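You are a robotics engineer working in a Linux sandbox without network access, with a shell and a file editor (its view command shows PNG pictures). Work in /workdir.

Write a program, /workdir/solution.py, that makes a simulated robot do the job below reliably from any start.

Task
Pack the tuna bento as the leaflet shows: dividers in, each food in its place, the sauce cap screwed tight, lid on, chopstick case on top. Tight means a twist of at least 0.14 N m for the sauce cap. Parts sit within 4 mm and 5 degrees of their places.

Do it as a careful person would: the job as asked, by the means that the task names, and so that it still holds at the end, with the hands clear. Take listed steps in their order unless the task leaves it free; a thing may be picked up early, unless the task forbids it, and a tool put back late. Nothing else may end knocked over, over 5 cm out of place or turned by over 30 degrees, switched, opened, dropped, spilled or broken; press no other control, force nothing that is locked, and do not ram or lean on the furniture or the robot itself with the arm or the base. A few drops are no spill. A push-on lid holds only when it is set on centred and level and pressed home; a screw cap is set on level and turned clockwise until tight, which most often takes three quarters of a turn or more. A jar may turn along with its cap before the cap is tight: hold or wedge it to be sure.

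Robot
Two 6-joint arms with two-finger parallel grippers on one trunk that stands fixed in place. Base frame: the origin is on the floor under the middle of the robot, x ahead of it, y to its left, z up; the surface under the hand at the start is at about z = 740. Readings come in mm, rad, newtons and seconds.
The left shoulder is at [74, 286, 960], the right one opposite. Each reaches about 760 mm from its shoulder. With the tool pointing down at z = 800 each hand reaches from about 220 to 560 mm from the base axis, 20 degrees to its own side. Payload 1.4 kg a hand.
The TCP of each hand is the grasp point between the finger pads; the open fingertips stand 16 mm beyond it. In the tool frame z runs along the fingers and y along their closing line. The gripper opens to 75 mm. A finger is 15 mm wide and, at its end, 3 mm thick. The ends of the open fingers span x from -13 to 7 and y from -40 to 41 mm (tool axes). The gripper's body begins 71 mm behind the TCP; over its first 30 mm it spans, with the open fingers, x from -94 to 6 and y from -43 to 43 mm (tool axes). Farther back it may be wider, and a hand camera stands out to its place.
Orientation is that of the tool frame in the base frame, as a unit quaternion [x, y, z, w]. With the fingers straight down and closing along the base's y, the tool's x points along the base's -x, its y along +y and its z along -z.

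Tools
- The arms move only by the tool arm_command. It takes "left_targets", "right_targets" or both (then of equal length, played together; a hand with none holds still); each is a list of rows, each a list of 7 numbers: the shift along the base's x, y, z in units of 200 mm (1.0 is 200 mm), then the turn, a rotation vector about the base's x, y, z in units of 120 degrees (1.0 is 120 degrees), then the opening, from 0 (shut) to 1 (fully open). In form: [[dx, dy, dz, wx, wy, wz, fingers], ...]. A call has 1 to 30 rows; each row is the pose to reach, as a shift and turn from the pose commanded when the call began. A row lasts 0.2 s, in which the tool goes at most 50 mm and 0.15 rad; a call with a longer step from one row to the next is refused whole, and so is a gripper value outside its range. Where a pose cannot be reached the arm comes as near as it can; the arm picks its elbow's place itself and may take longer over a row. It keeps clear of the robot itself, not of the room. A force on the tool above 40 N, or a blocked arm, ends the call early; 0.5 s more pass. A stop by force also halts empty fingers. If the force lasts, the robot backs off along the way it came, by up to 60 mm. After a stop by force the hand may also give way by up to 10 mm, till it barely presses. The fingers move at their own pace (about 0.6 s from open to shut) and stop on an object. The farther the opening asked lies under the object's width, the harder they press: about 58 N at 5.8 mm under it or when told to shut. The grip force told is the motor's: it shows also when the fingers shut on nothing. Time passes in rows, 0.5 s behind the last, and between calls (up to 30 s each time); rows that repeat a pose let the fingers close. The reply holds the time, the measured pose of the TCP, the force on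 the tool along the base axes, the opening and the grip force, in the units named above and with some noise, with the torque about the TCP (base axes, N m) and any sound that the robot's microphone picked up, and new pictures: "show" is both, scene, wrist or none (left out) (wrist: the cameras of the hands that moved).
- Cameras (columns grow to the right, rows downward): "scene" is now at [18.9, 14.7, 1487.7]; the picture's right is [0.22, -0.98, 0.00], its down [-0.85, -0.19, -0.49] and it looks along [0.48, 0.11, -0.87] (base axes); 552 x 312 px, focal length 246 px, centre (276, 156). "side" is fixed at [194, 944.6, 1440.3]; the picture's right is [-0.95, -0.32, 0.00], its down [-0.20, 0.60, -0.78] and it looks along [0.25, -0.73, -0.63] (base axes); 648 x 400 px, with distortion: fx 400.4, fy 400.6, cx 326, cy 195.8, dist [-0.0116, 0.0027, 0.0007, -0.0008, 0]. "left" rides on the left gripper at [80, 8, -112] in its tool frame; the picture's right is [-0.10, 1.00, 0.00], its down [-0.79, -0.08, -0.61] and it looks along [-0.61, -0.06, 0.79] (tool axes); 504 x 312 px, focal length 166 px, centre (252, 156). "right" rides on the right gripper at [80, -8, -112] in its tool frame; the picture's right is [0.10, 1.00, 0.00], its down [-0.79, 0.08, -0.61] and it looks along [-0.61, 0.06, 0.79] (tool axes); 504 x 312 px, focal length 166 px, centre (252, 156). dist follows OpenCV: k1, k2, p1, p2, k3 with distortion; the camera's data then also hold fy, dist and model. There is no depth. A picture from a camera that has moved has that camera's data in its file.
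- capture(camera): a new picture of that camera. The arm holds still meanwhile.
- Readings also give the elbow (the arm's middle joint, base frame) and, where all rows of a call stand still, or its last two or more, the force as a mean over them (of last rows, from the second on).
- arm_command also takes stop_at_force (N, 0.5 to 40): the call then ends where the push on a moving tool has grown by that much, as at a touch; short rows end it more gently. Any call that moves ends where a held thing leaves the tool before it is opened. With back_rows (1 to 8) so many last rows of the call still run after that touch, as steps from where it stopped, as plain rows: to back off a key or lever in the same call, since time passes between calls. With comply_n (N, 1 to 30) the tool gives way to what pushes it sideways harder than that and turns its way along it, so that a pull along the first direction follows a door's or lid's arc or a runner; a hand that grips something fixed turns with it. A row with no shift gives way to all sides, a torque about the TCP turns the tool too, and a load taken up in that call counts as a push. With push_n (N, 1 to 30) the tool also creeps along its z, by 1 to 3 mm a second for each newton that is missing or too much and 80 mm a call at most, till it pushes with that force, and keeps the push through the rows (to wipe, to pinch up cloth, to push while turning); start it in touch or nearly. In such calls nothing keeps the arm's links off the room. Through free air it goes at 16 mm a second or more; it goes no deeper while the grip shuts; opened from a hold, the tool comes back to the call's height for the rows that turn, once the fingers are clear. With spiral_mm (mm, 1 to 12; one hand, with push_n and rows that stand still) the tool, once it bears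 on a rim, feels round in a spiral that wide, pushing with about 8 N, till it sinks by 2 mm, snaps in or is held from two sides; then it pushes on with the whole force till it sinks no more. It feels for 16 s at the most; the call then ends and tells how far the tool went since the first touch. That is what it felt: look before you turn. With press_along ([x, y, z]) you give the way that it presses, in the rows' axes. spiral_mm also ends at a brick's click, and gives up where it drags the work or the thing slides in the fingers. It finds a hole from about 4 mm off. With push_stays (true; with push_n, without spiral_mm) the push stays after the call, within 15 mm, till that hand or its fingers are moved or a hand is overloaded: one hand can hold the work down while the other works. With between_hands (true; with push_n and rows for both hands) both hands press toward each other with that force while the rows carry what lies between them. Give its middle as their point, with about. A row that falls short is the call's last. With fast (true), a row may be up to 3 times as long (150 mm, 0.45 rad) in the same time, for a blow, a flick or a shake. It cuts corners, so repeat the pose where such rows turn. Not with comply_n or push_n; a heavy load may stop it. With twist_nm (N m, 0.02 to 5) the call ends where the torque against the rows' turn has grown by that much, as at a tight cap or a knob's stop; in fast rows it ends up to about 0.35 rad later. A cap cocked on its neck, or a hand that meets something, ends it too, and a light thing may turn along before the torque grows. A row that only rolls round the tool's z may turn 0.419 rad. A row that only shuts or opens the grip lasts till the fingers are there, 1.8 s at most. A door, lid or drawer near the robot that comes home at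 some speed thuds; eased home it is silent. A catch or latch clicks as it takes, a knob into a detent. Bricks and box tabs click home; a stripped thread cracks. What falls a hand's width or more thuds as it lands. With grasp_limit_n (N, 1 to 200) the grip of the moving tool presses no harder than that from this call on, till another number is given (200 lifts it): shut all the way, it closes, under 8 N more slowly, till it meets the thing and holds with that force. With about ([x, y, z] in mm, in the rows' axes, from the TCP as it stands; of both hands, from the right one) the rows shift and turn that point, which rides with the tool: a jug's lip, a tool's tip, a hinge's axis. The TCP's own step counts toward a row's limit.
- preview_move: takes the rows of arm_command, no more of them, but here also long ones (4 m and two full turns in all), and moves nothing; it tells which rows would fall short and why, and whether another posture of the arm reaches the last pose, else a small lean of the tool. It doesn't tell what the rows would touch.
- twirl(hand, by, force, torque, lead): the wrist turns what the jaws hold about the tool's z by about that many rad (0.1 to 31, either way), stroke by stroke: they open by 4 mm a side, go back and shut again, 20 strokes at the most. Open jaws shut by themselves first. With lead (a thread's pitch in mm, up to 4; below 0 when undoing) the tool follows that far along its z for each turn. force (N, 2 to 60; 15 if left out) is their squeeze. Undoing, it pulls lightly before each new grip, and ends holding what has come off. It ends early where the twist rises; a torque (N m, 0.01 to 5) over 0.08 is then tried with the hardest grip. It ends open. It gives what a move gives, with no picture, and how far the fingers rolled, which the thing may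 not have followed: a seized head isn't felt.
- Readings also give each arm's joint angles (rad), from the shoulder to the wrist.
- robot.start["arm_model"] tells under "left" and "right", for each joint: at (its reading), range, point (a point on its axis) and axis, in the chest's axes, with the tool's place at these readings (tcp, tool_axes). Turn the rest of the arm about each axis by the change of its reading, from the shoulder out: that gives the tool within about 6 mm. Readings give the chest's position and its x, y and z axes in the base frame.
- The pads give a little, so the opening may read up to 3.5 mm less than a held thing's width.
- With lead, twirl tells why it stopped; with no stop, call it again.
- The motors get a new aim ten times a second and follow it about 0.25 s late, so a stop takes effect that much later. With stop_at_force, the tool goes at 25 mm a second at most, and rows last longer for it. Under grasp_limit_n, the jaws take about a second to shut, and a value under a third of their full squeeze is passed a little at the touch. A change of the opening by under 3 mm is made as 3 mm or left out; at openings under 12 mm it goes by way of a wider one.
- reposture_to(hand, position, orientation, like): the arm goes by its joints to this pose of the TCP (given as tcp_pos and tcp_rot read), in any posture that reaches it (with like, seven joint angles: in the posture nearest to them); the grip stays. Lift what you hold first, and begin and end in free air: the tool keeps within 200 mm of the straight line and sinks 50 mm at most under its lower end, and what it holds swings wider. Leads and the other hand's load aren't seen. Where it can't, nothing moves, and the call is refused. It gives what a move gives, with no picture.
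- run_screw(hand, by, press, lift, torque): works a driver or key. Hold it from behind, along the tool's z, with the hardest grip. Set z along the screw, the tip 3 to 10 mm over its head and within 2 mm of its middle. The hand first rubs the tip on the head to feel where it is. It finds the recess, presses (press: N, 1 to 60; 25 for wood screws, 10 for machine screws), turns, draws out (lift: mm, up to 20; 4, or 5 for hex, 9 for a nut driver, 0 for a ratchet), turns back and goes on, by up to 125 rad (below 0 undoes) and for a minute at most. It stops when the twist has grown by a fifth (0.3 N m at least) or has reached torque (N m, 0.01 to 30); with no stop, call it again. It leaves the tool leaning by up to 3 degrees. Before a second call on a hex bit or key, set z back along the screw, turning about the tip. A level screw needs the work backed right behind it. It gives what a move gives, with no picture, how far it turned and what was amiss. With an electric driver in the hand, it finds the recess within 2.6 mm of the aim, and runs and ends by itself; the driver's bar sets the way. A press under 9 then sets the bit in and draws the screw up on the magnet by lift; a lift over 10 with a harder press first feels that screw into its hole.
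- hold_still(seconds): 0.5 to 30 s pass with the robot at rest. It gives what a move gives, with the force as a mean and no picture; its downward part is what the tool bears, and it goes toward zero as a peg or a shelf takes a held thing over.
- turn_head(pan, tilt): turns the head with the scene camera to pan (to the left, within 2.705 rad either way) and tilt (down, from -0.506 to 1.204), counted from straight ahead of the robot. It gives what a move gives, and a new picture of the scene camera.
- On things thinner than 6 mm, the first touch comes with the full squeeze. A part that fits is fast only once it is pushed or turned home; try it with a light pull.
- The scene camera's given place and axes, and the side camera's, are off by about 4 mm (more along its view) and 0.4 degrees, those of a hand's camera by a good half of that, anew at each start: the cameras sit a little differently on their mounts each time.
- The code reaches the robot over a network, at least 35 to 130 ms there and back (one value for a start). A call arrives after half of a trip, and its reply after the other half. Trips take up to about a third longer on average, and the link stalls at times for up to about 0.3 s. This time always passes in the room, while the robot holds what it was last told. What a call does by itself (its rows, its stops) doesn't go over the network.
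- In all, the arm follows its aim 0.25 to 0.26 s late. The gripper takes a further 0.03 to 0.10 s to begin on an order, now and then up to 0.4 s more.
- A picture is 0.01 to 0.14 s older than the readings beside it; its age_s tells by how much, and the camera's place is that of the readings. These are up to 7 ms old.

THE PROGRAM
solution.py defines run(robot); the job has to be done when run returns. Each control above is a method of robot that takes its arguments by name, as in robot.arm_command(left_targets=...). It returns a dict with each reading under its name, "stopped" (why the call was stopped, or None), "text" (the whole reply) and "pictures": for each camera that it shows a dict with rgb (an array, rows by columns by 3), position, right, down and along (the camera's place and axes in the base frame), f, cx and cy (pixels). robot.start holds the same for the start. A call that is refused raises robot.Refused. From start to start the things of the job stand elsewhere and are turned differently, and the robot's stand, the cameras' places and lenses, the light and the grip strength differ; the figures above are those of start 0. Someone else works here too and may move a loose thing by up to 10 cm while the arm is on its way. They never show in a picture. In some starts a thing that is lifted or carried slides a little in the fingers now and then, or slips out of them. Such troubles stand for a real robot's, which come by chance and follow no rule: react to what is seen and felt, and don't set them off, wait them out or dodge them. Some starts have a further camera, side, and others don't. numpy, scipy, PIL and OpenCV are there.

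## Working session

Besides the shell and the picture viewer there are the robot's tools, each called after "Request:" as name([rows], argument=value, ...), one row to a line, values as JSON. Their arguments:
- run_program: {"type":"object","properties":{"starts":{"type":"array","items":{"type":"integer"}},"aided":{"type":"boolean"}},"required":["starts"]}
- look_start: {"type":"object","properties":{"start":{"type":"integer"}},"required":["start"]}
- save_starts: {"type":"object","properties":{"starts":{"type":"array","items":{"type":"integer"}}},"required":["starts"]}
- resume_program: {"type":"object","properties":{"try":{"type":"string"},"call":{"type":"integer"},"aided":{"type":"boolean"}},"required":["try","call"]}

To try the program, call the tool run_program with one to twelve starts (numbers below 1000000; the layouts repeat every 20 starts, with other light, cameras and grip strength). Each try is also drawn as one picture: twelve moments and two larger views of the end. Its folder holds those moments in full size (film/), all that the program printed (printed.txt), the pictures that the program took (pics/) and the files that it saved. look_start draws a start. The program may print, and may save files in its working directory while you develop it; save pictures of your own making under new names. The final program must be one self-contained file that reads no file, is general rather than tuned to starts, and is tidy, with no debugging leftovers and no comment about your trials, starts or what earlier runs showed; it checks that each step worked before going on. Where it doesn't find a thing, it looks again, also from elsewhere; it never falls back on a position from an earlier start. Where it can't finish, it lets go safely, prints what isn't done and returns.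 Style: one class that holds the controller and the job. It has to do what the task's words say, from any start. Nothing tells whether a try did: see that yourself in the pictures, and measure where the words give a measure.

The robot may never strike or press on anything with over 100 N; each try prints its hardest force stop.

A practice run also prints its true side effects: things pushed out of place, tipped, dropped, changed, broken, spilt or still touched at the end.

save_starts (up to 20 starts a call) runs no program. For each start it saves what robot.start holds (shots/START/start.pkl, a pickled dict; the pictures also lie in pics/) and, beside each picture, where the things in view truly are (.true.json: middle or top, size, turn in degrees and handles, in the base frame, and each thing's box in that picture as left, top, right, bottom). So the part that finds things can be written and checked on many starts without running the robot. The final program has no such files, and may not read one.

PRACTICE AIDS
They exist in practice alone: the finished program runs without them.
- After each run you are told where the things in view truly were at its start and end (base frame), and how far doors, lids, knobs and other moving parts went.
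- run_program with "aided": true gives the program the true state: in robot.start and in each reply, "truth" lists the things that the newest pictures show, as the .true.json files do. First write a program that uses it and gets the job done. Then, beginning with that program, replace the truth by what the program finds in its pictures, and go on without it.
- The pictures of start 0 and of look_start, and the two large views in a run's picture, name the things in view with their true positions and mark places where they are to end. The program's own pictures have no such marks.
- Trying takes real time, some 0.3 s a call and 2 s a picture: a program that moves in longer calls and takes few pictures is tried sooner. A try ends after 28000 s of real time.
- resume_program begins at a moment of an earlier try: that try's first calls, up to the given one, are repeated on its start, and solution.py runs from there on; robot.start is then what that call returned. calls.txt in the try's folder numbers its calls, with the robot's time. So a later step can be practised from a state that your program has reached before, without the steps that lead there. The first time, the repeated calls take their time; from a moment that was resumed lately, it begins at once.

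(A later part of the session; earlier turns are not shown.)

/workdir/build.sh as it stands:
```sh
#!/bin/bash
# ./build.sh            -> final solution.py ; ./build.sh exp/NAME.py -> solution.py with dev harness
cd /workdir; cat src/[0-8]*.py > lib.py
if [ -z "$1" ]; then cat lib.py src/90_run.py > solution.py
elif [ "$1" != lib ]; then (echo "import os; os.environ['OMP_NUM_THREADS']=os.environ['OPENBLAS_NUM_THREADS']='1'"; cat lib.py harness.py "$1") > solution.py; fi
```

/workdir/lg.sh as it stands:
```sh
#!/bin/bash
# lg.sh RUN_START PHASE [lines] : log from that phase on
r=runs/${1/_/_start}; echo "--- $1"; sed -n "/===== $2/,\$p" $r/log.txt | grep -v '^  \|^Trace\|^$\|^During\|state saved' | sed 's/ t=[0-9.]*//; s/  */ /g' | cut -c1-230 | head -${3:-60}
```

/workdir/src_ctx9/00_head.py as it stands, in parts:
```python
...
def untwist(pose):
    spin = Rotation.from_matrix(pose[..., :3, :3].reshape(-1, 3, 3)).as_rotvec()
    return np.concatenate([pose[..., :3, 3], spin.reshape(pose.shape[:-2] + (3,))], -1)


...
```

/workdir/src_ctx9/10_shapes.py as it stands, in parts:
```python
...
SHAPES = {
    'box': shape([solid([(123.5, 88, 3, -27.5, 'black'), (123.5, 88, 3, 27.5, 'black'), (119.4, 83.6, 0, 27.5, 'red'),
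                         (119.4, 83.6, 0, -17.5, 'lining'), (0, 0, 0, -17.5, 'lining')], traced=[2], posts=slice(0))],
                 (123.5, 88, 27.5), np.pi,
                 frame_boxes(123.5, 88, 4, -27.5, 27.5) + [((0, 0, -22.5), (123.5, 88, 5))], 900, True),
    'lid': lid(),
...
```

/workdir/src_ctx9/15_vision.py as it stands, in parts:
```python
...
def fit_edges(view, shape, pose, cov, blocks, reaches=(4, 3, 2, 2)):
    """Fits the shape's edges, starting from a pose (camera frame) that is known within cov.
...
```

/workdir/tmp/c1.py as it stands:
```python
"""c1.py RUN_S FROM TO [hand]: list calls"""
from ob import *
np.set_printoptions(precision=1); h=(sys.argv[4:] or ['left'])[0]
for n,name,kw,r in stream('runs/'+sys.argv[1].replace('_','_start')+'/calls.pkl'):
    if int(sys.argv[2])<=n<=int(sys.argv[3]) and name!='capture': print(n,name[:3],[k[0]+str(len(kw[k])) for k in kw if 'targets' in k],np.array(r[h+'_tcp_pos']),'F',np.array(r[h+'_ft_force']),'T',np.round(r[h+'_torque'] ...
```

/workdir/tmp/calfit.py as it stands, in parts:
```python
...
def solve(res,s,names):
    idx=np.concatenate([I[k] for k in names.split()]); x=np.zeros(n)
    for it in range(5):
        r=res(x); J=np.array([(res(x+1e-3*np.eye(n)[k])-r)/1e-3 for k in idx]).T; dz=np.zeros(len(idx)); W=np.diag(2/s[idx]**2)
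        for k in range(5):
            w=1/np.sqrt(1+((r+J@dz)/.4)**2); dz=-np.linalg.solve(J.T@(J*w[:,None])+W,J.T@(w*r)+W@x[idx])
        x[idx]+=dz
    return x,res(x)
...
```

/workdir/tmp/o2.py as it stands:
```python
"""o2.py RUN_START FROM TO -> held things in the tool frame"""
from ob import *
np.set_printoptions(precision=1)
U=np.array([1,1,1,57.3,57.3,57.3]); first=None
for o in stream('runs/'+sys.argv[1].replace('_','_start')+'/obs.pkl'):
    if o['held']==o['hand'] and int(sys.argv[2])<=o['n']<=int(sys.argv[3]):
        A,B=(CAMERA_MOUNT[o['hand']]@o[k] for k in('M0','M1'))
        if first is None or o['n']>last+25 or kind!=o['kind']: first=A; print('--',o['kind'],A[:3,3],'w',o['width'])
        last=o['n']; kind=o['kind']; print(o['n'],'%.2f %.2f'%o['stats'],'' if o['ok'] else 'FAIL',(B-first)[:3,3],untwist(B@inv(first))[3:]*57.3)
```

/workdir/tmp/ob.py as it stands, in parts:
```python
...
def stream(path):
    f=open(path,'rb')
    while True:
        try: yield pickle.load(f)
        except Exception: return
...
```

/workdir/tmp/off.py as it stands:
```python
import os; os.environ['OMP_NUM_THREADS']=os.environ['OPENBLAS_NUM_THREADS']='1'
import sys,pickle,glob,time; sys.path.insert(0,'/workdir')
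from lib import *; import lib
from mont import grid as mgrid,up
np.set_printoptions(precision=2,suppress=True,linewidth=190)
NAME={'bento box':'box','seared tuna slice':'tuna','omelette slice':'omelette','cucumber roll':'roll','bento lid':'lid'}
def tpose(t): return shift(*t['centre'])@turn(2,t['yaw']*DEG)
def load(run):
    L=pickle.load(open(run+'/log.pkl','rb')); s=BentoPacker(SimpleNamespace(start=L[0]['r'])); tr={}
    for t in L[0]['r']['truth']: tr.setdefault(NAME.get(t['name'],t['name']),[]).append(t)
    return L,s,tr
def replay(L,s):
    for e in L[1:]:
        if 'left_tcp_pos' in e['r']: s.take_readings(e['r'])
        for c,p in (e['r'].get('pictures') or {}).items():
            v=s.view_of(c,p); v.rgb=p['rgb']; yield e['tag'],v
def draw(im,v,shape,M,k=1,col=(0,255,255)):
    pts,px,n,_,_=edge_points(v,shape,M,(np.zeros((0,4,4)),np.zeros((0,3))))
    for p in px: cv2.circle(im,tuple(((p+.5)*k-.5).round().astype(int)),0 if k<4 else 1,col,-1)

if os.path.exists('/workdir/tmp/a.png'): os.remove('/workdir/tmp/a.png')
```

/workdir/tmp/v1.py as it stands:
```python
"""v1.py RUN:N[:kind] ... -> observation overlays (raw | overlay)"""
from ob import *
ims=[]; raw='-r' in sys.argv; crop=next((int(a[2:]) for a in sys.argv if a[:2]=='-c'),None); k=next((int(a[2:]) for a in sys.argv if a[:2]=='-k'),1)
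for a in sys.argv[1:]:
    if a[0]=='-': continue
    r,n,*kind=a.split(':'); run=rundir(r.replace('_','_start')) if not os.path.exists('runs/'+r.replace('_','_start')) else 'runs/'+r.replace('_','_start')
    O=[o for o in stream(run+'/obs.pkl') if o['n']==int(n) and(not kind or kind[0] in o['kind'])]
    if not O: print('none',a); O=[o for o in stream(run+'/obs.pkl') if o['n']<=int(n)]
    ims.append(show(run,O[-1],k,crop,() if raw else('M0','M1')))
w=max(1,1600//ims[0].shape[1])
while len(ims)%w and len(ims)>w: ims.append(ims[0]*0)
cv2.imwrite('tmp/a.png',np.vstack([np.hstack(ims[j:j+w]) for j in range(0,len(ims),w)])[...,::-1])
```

View /workdir/tmp/a.png

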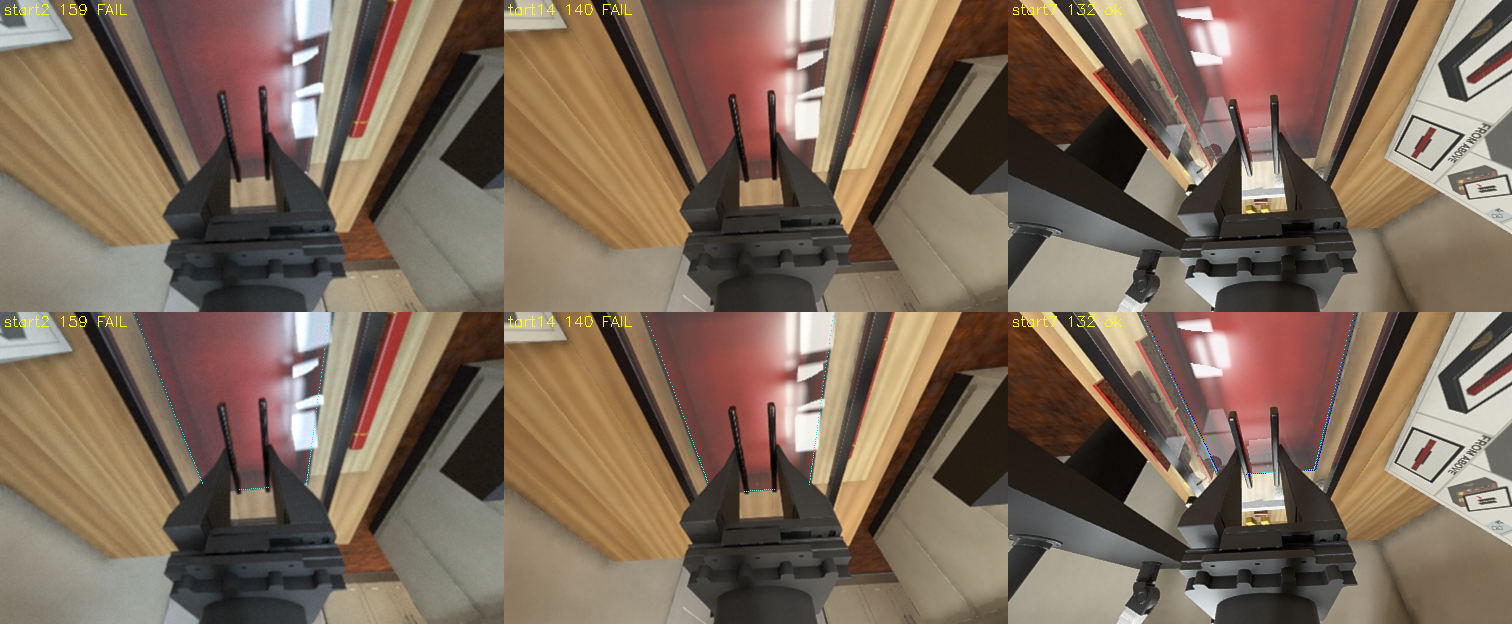

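```bash
cd /workdir && cat tmp/ob.py; ./build.sh lib; cat > tmp/l1.py <<'E'
from ob import *
import copy
for r,ns in (('030_start2',(159,187)),('030_start14',(140,167)),('030_start7',(132,134,138)),('030_start13',(155,157)),('030_start4',(138,140,142))):
    seenn=set()
    for o in stream('runs/'+r+'/obs.pkl'):
        if o['kind']=='box' and o['n'] in ns and o['n'] not in seenn:
            seenn.add(o['n'])
            v=view(('runs/'+r),o); out=[]
            for sharp in (False,True):
                S=copy.copy(SHAPES['box']); S.sharp=sharp
                seen,info,found=fit_edges(v,S,o['M0'],4*o['cov'],o['blocks'],(5,3,2,2))
                post=np.linalg.solve(info+inv(o['cov']+1e-9*np.eye(6)),info@untwist(inv(o['M0'])@seen))
                out.append('%.2f %s'%(found,(post*U).round(1)))
            print(r,o['n'],*out,'sd',(np.sqrt(np.diag(o['cov']))*U).round(1))
E
python tmp/l1.py
```

```text
from off import *
import json
def stream(path):
    f=open(path,'rb')
    while True:
        try: yield pickle.load(f)
        except Exception: return
def rundir(r): return sorted(glob.glob(f'runs/{r}*'))[0]
def pic(run,n,cam):
    j=json.load(open(f'{run}/pics/{n:03d}_{cam}.json')); j=j.get('camera',j); j['rgb']=cv2.imread(f'{run}/pics/{n:03d}_{cam}.png')[...,::-1].copy(); return j
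import functools
@functools.cache
def files(run,cam):
    F=sorted([f for f in glob.glob(f'{run}/pics/*_{cam}.png') if '/000_' not in f],key=lambda f:int(f.split('/')[-1].split('_')[0]))
    N=[n for n,name,kw,r in stream(run+'/calls.pkl') if kw.get('camera')==cam or (name=='turn_head' and cam=='scene')]
    return dict(zip(N[::-1],F[::-1]) if len(F)>len(N) else zip(N,F))
def oview(run,o):
    rgb=cv2.imread(files(run,o['hand'])[o['n']])[...,::-1].copy()
    v=make_view(dict(rgb=rgb,position=[0,0,0],right=[1,0,0],down=[0,1,0],along=[0,0,1],f=166.2,cx=252,cy=156)); develop(v,rgb,np.ones(3) if o['gains'] is None else o['gains']); v.hand=o['hand']; v.rgb=rgb; mask_hand(v,o['width']); return v
def show(run,o,k=2,crop=None,Ms=('M0','M1')):
    v=oview(run,o); im=up(v.rgb,k); sh=SHAPES[o['kind']]
    for M,c in zip(Ms,((0,0,255),(0,255,255))): draw(im,v,sh,o[M] if isinstance(M,str) else M,k,c)
    if crop:
        u,w=np.clip(project(v,o['M1'][:3,3]),crop,[504-crop,312-crop]).astype(int); im=im[(w-crop)*k:(w+crop)*k,(u-crop)*k:(u+crop)*k].copy()
    cv2.putText(im,f"{run[-6:]} {o['n']} {'ok' if o['ok'] else 'FAIL'}",(3,14),0,.5,(255,255,0),1); return imTraceback (most recent call last):
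  File "/workdir/tmp/l1.py", line 8, in <module>
    v=view(('runs/'+r),o); out=[]
      ^^^^
NameError: name 'view' is not defined. Did you mean: 'oview'?
```

```bash
cd /workdir && sed -i 's/v=view(/v=oview(/' tmp/l1.py && python tmp/l1.py; ./lg.sh 030_4 case 30;  ./lg.sh 030_13 case 50; ./lg.sh 030_3 survey 40
```

```text
--- 030_4
[155] ===== case
placing the case: the case cannot be taken to its place
[155] setback 1
[161] look for case [216.1 98.7 749.3] 140 from 155 ok 1.86 0.00 tilt 0
placing the case: the case cannot be taken to its place
[161] setback 2
[167] look for case [215.5 97.6 749.3] 140 from 161 FAILED 
[167] table views
[194] look for case [217.1 89.4 749. ] 30 from 189 ok 1.22 0.00 tilt 0
placing the case: the case cannot be taken to its place
[194] setback 3
RuntimeError: the case cannot be taken to its place
KeyError: 'too many setbacks'
--- 030_13
[173] ===== case
[173] PICK case left [282.2 320.7 759.3] tilt 0 tool tilt 0 askew 0 open 42/22 cost 0.8/1.0 -> [456.7 279.4 817.8] yaw 90 tilt 0
[185] grasp miss [-0.9 0.8 0.3 0. -0.3 0.4] width 21.5 force 22.9
[203] see case left FAILED 0.90 0.74
[203] height 28.1 [ 3.4 1.8 20. 0.2 -4.6 -0.4] [-0.2 0.5 7.8]
[204] arm_command axes: [[1.0, 0.0, 0.0001], [0.0, 1.0, 0.0001], [-0.0001, -0.0001, 1.0]]
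head pan, tilt: [0.099, 1.049]
[205] height 36.8 [ 5.4 1. 24.3 3.3 -6.8 -0.6] [-0.6 1.2 9.7]
placing the case: the case does not go in
[205] setback 1
[211] see case left FAILED 0.82 0.76
[218] see case left FAILED 0.62 0.86
[234] height 2.8 [ 0.9 0.3 1.8 0.3 -0.5 -0.2] [ 1.1 -1.4 3.9]
[234] release [ 0.9 0.3 1.8 0.3 -0.5 -0.2] width 21.5
[238] SITS case [ 1.4 0.5 -0.1] yaw -0.3 tilt 0.3 
--- 030_3
[0] ===== survey
[14] see long divider FAILED 0.75 0.29
[16] see long divider FAILED 0.00 0.06
[35] table views
[58] ===== box
[63] look for rice ball [ 628.5 -202. 764.5] 30 from 58 ok 1.27 0.00 tilt 0
[70] look for rice ball [676.1 0.3 754.5] 30 from 63 ok 1.27 0.00 tilt 0
[75] look for roll [330.3 -99.8 761.8] 30 from 70 ok 1.06 0.00 tilt 0
[80] look for pot [329.4 -26.6 764.6] 30 from 75 ok 1.03 0.00 tilt 0
[80] PICK lid left [499.7 603. 759.9] tilt 1 tool tilt 35 askew 0 open 53/33 cost 0.7/0.7 -> [355.4 807.1 751. ] yaw -89 tilt 0
[94] grasp miss [ 2.1 -0.9 3.4 0.4 0.5 0. ] width 35.1 force 25.9
[110] PICK case left [471.7 420.4 759.1] tilt 0 tool tilt 0 askew 0 open 42/22 cost 0.1/1.8 -> [299. 446.6 759. ] yaw 106 tilt 0
[121] grasp miss [ 1.8 -0.8 0.9 0.5 0.5 -0.1] width 21.5 force 26.0
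[130] PICK box left [546.4 223.9 777.4] tilt 0 tool tilt 0 askew 0 open 25/5 cost 0.0/0.0 -> [463.4 508.2 777.5] yaw 121 tilt 0
[140] grasp miss [-0.3 -0.4 -0.9 -0.1 0.2 0.3] width 4.8 force 52.7
[148] arm_command {'heard': 'thud'}
[149] ===== fan
[151] ===== rice
[151] PICK rice ball right [679. -4.6 754.5] tilt 0 tool tilt 46 askew 15 open 40/31 cost 6.0/8.2 -> [376.2 16.3 769.1] yaw -90 tilt 15
[159] grasp miss [0.1 0.2 0.7 0. 0.2 0.2] width 31.8 force 3.5
[168] PICK rice ball left [372.4 20.7 764.5] tilt 0 tool tilt 0 askew 0 open 51/31 cost 0.2/0.9 -> [376.2 16.3 764.5] yaw 90 tilt 0
[172] see rice ball FAILED -1.00 0.01
[172] see rice ball FAILED -0.15 0.21
placing the rice ball: the rice ball is not where it was
[172] setback 1
[177] look for rice ball [372.4 20.7 764.5] 30 from 173 ok 1.01 0.00 tilt 0
[177] PICK rice ball left [422.6 24.1 764.5] tilt 0 tool tilt 0 askew 0 open 51/31 cost 0.2/0.9 -> [376.2 16.3 764.5] yaw -90 tilt 0
[184] GAUGE 27.8 [90]
[184] grasp miss [ 1.2 0.4 0.7 -0.2 0.2 0.1] width 27.8 force 6.6
[188] see case FAILED -0.94 0.09
[193] PICK rice ball left [372.6 376.1 765.5] tilt 90 tool tilt 0 askew 0 open 49/29 cost 0.3/0.9 -> [376.2 16.3 765.6] yaw -90 tilt 90
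[207] grasp miss [-0.6 -2. 2.1 0.6 -0.1 -0. ] width 27.8 force 6.1
[212] see case FAILED -0.94 0.08
[217] PICK rice ball left [372.3 378.4 765.5] tilt 90 tool tilt 25 askew 0 open 68/48 cost 1.8/4.5 -> [376.2 16.3 768.9] yaw -40 tilt 20
[224] grasp miss [-0.9 -1.3 0.3 0.2 0. 0.2] width 46.6 force 4.7
[229] see case FAILED -0.96 0.06
[234] PICK rice ball left [371.2 371.9 764.4] tilt 0 tool tilt 0 askew 0 open 68/48 cost 0.2/1.1 -> [446.8 610.9 774.4] yaw -59 tilt 0
placing the rice ball: the fingers do not get round the rice ball
[247] setback 2
[250] see case FAILED -0.93 0.09Traceback (most recent call last):
  File "/workdir/tmp/l1.py", line 13, in <module>
    out.append('%.2f %s'%(found,(post*U).round(1)))
                                      ^
NameError: name 'U' is not defined
```

```bash
cd /workdir && sed -i 's/^import copy/import copy; U=np.array([1,1,1,1\/DEG,1\/DEG,1\/DEG])/' tmp/l1.py && python tmp/l1.py; ls runs/030_start3; cat tmp/v2.py; python tmp/c1.py 030_3 140 150
```

```text
030_start2 159 0.22 [-0.1 -0.6 -1.  -0.1  0.  -0.1] 0.68 [-0.3 -2.6  0.3 -0.2  0.1  0.2] sd [1.6 2.1 1.2 0.3 0.3 0.3]
030_start2 187 0.25 [-0.3  0.5 -1.2 -0.   0.1 -0.1] 0.75 [ 0.7 -1.5  0.7 -0.1 -0.1 -0.2] sd [1.6 2.  1.2 0.3 0.3 0.3]
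030_start14 140 0.25 [ 0.2 -0.5 -0.1 -0.1  0.   0.2] 0.73 [-1.   1.3  1.2  0.1  0.2  0.2] sd [1.7 2.1 1.2 0.4 0.3 0.3]
030_start14 167 0.26 [ 0.   0.8 -0.2  0.1  0.1  0.2] 0.78 [-1.1  2.3  0.4  0.2  0.2  0.5] sd [1.7 2.1 1.2 0.4 0.3 0.3]
030_start7 132 0.43 [ 0.4  2.5 -0.4  0.3 -0.1 -0.1] 0.81 [ 0.   1.8 -0.5  0.2  0.1  0.6] sd [1.7 2.2 1.4 0.4 0.3 0.3]
030_start7 134 0.30 [-0.1  0.1 -0.3  0.  -0.  -0.1] 0.81 [-0.1 -0.3 -0.4 -0.   0.1  0.3] sd [1.6 1.2 0.9 0.3 0.2 0.2]
030_start7 138 0.49 [ 0.3 -0.1  0.2 -0.  -0.1 -0. ] 0.82 [-1.2 -0.2  0.2 -0.   0.1  0.1] sd [1.6 1.  0.9 0.3 0.2 0.2]
030_start13 155 0.53 [ 0.6 -0.9 -0.1 -0.1 -0.2 -0. ] 0.87 [-0.9 -1.8 -0.7 -0.3  0.3  0.6] sd [1.6 2.1 1.2 0.3 0.3 0.3]
030_start13 157 0.53 [ 0.1  0.3 -0.1  0.  -0.1  0. ] 0.83 [-1.1 -0.5 -0.6 -0.1  0.4  0.5] sd [1.3 1.3 1.  0.3 0.2 0.2]
030_start4 138 0.26 [-0.1  0.7 -0.3  0.1  0.   0.1] 0.87 [ 2.   2.3  1.5  0.2 -0.3  0.2] sd [1.6 2.1 1.2 0.3 0.3 0.3]
030_start4 140 0.39 [-0.   0.6 -0.4  0.1 -0.   0.1] 0.72 [-2.6 -0.2 -0.6  0.1  0.3  0.8] sd [2.4 1.3 1.  0.3 0.2 0.4]
030_start4 142 0.43 [-0.1 -0.2  0.  -0.  -0.   0. ] 0.65 [-3.5 -0.1 -0.   0.   0.2 -0. ] sd [2.4 1.  0.9 0.3 0.2 0.2]
box.stamp
box.state
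calls.pkl
calls.txt
fan.stamp
fan.state
film
film.png
log.txt
obs.pkl
pics
printed.txt
solution.py
survey.stamp
survey.state
"""v2.py RUN FROM TO [cam] -> all pictures of that call range"""
from ob import *
run=rundir(sys.argv[1].replace('_','_start')) if not os.path.exists('runs/'+sys.argv[1].replace('_','_start')) else 'runs/'+sys.argv[1].replace('_','_start'); ims=[]
for cam in sys.argv[4:] or ['left']:
    for n,f in sorted(files(run,cam).items()):
        if int(sys.argv[2])<=n<=int(sys.argv[3]): im=cv2.imread(f)[...,::-1].copy(); cv2.putText(im,str(n),(3,14),0,.5,(255,255,0),1); ims.append(im)
mgrid(ims[:12],min(3,len(ims)))
140 arm ['l3'] [476.8 210.2 798.9] F [1.  1.2 6. ] T [-0.23, -0.41, -0.29] w 4.8 q6 -1.27
141 arm ['l10'] [464.1 210.7 863.9] F [ 1.3  0.1 -7.8] T [0.02, 0.22, 0.02] w 4.8 q6 -1.28
143 arm ['l18'] [398.6 463.1 869. ] F [ 6.5  1.6 -4.8] T [-0.23, 0.34, 0.03] w 4.8 q6 -1.40
145 arm ['l10'] [406.3 467.6 808.8] F [-2.1 -2.3  2.5] T [0.0, -0.09, -0.03] w 4.8 q6 -1.40
146 arm ['l5'] [405.4 467.6 805. ] F [-2.8 -3.8  6.6] T [0.3, -0.49, -0.15] w 4.8 q6 -1.40
147 arm ['l3'] [411.5 472.  799. ] F [-1.1 -1.1  2.1] T [-0.08, 0.05, 0.03] w 24.8 q6 -1.40
148 arm ['l7'] [413.  471.9 856.2] F [ 0.3 -0.7 -2.3] T [-0.04, -0.05, 0.06] w 24.8 q6 -1.41
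150 arm ['l26'] [451.8 442.4 847.7] F [0.1 0.6 3.4] T [-0.06, 0.09, -0.03] w 74.7 q6 0.26
```

```bash
cd /workdir && python tmp/v2.py 030_3 122 151; cat runs/030_start3/printed.txt | tail -5
```

```text
[267] t=536 done fan KeyError: 'too many setbacks' real 525 cpu 55
```

View /workdir/tmp/a.png

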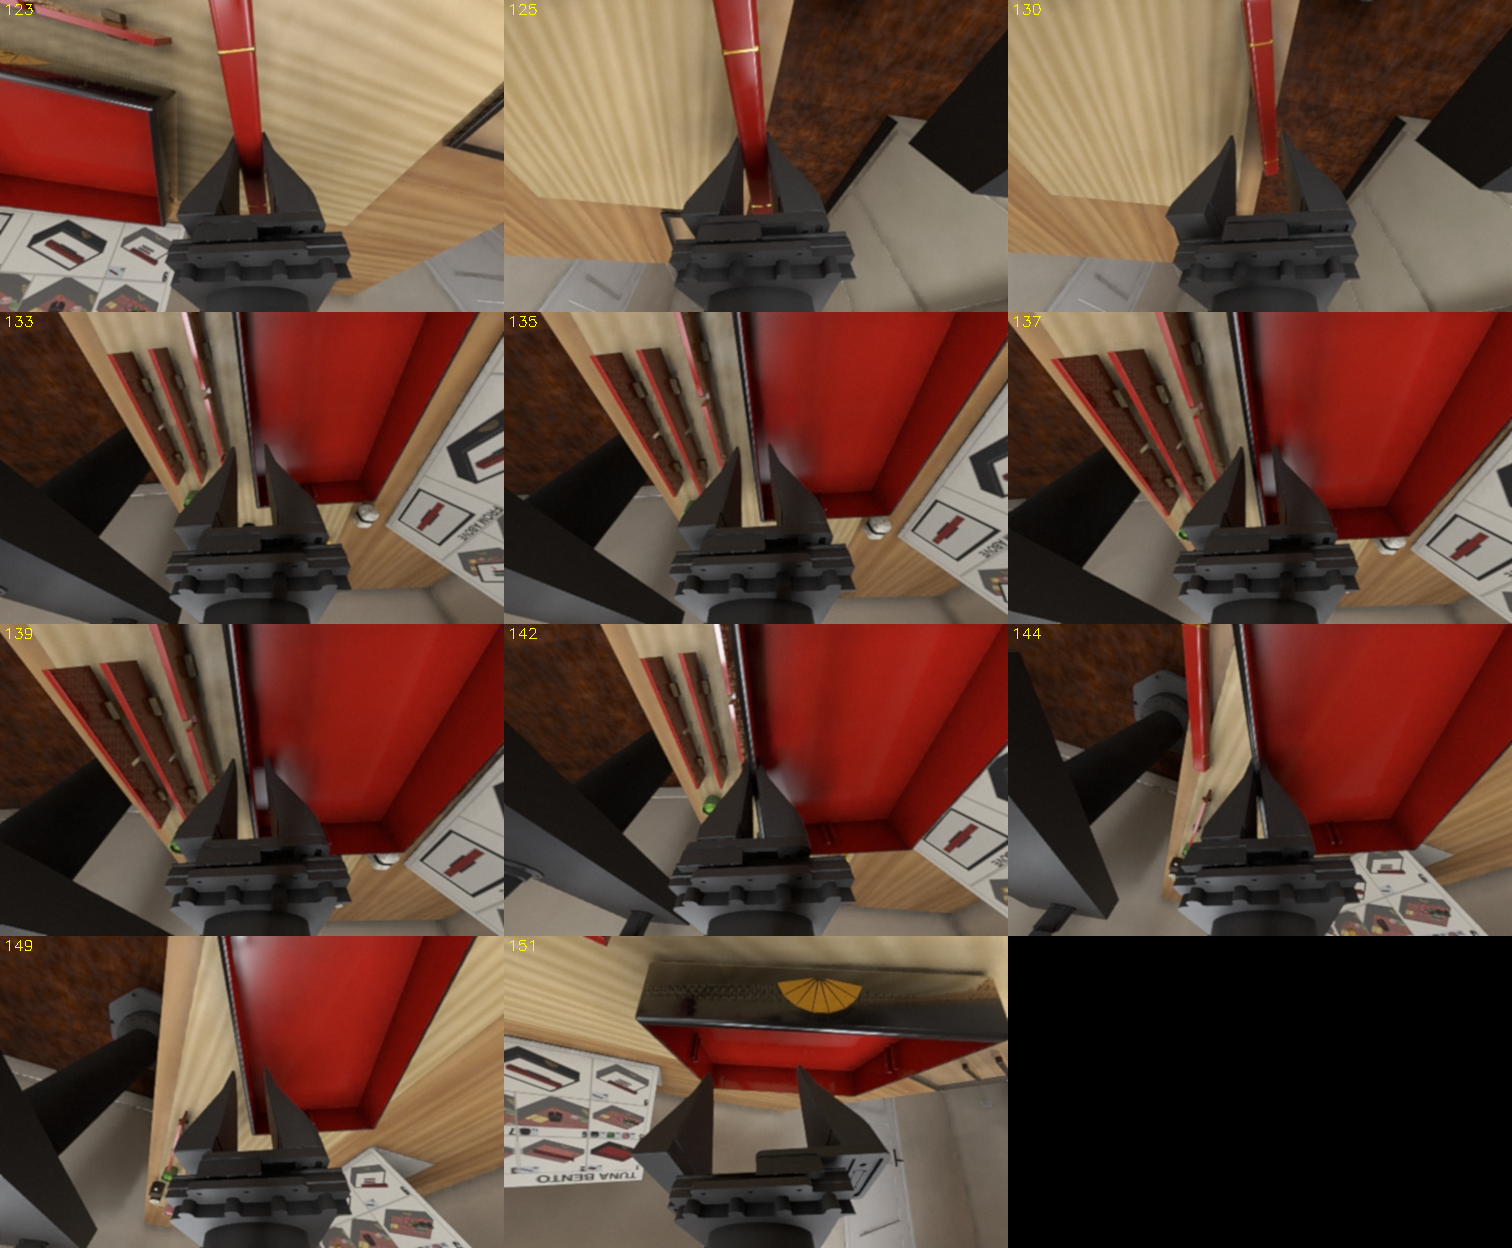

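```bash
cd /workdir && python tmp/o2.py 030_13 185 234; python tmp/c1.py 030_13 196 205; python tmp/o2.py 030_7 161 206; python tmp/c1.py 030_7 178 192; python tmp/v1.py 030_13:187:case 030_13:199:case 030_13:203:case 030_7:163:case 030_7:187:case 030_7:189:case
```

```text
-- case [53.6  0.4 15.9] w 21.5
187 0.89 0.93  [-0.1  1.  -0. ] [-0.   0.3  0.5]
189 0.86 0.93  [-0.4  1.1  0.8] [-0.  -0.   0.6]
191 0.87 0.79  [-0.1  1.4 -0.6] [-0.   1.   0.6]
198 0.88 0.93  [-0.3  1.2 -0.5] [0.  1.  0.6]
201 0.85 0.92  [-0.5  1.1 -0.6] [0.1 1.1 0.6]
203 0.90 0.74 FAIL [-0.5  1.1 -0.6] [0.1 1.1 0.6]
203 0.90 0.76  [ 0.6  2.6 -6.8] [-0.  5.  1.]
205 0.93 0.75  [ 2.1  3.1 -9.8] [-0.2  5.5  1. ]
209 0.78 0.72  [  1.1   2.7 -11.5] [-0.1  6.5  1.1]
211 0.82 0.76 FAIL [  0.9   2.6 -11.4] [0.  6.6 1.1]
211 0.87 0.75  [ -0.    2.2 -15.3] [0.3 9.9 1.2]
218 0.62 0.86 FAIL [ -0.1   2.2 -15.3] [0.3 9.9 1.2]
218 0.67 0.88  [ -1.4   0.  -12.3] [ 0.4 11.  -0.1]
225 0.85 0.88  [ -2.8   0.  -12.1] [ 0.5 11.7 -0.1]
232 0.86 0.87  [ -3.7   0.  -11.9] [ 0.7 12.  -0.1]
234 0.78 0.77  [ -2.6   0.1 -10.8] [ 0.9 12.1 -0.2]
196 arm ['l3'] [463.  333.4 848.4] F [ 5.   1.5 -1.5] T [-0.04, 0.05, -0.05] w 21.3 q6 1.34
197 arm ['l3'] [458.1 331.2 848.9] F [ 4.8  1.1 -2.1] T [0.12, -0.06, 0.06] w 21.3 q6 1.33
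199 arm ['l3'] [458.5 330.8 849. ] F [ 4.4  0.8 -1.3] T [0.08, 0.08, -0.07] w 21.3 q6 1.34
200 arm ['l3'] [460.8 330.5 849.2] F [ 4.4  0.9 -1.1] T [0.07, 0.1, -0.06] w 21.3 q6 1.34
202 arm ['l6'] [463.5 331.  841.8] F [0.3 0.2 8.2] T [0.02, 0.06, -0.04] w 21.3 q6 1.34
204 arm ['l3'] [462.8 331.9 840.1] F [ 1.7 -0.1  9.4] T [-0.02, -0.01, 0.04] w 21.3 q6 1.32
-- case [-63.4  -1.   11.7] w 21.4
163 0.15 0.71  [0.2 0.1 1.1] [-0.   0.2 -0. ]
167 0.44 0.59  [0.3 0.8 0.6] [ 0.   0.3 -0.3]
169 0.45 0.62  [0.4 1.1 0.5] [ 0.1  0.4 -0.5]
174 0.39 0.61  [0.3 1.3 0.7] [ 0.1  0.3 -0.6]
182 0.41 0.62  [0.2 1.4 0.8] [ 0.2  0.3 -0.7]
186 0.41 0.67  [0.2 1.4 0.9] [ 0.2  0.3 -0.8]
189 0.43 0.69  [-0.2  1.6  1.9] [ 0.2 -0.  -0.9]
192 0.48 0.63  [-0.6  1.6  2.8] [ 0.2 -0.3 -0.9]
196 0.32 0.67  [-0.7  0.6  3.1] [ 0.2 -0.6 -0.4]
198 0.32 0.65  [-1.   0.4  3.5] [ 0.2 -0.8 -0.3]
204 0.30 0.54  [-1.1  0.4  3.7] [ 0.1 -0.8 -0.3]
206 0.31 0.57  [-1.7 -0.   4.5] [ 0.1 -1.  -0.1]
178 arm ['l3'] [498.4 205.7 847.4] F [ 8.3 -0.9 -1.2] T [0.06, -0.06, 0.08] w 21.6 q6 1.65
179 arm ['l3'] [498.6 205.3 847.5] F [ 7.4 -1.7 -1.5] T [0.01, -0.07, -0.04] w 21.6 q6 1.66
180 arm ['l3'] [499.1 205.9 847.4] F [ 4.6 -2.  -2.1] T [-0.04, 0.0, 0.09] w 21.6 q6 1.65
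183 arm ['l3'] [496.4 204.9 846.9] F [ 5.9 -0.3 -2.4] T [-0.11, -0.04, -0.05] w 21.6 q6 1.66
184 arm ['l3'] [499.3 202.6 847. ] F [ 6.9 -0.4 -1.1] T [0.06, 0.02, 0.07] w 21.6 q6 1.65
187 arm ['l6'] [500.9 200.3 836.7] F [-0.6 -0.8  6.9] T [0.15, -0.04, 0.07] w 21.6 q6 1.65
190 arm ['l3'] [501.1 203.3 835.5] F [-0.9 -0.3  9.8] T [0.27, -0.08, 0.09] w 21.6 q6 1.62
none 030_13:199:case
none 030_7:187:case
```

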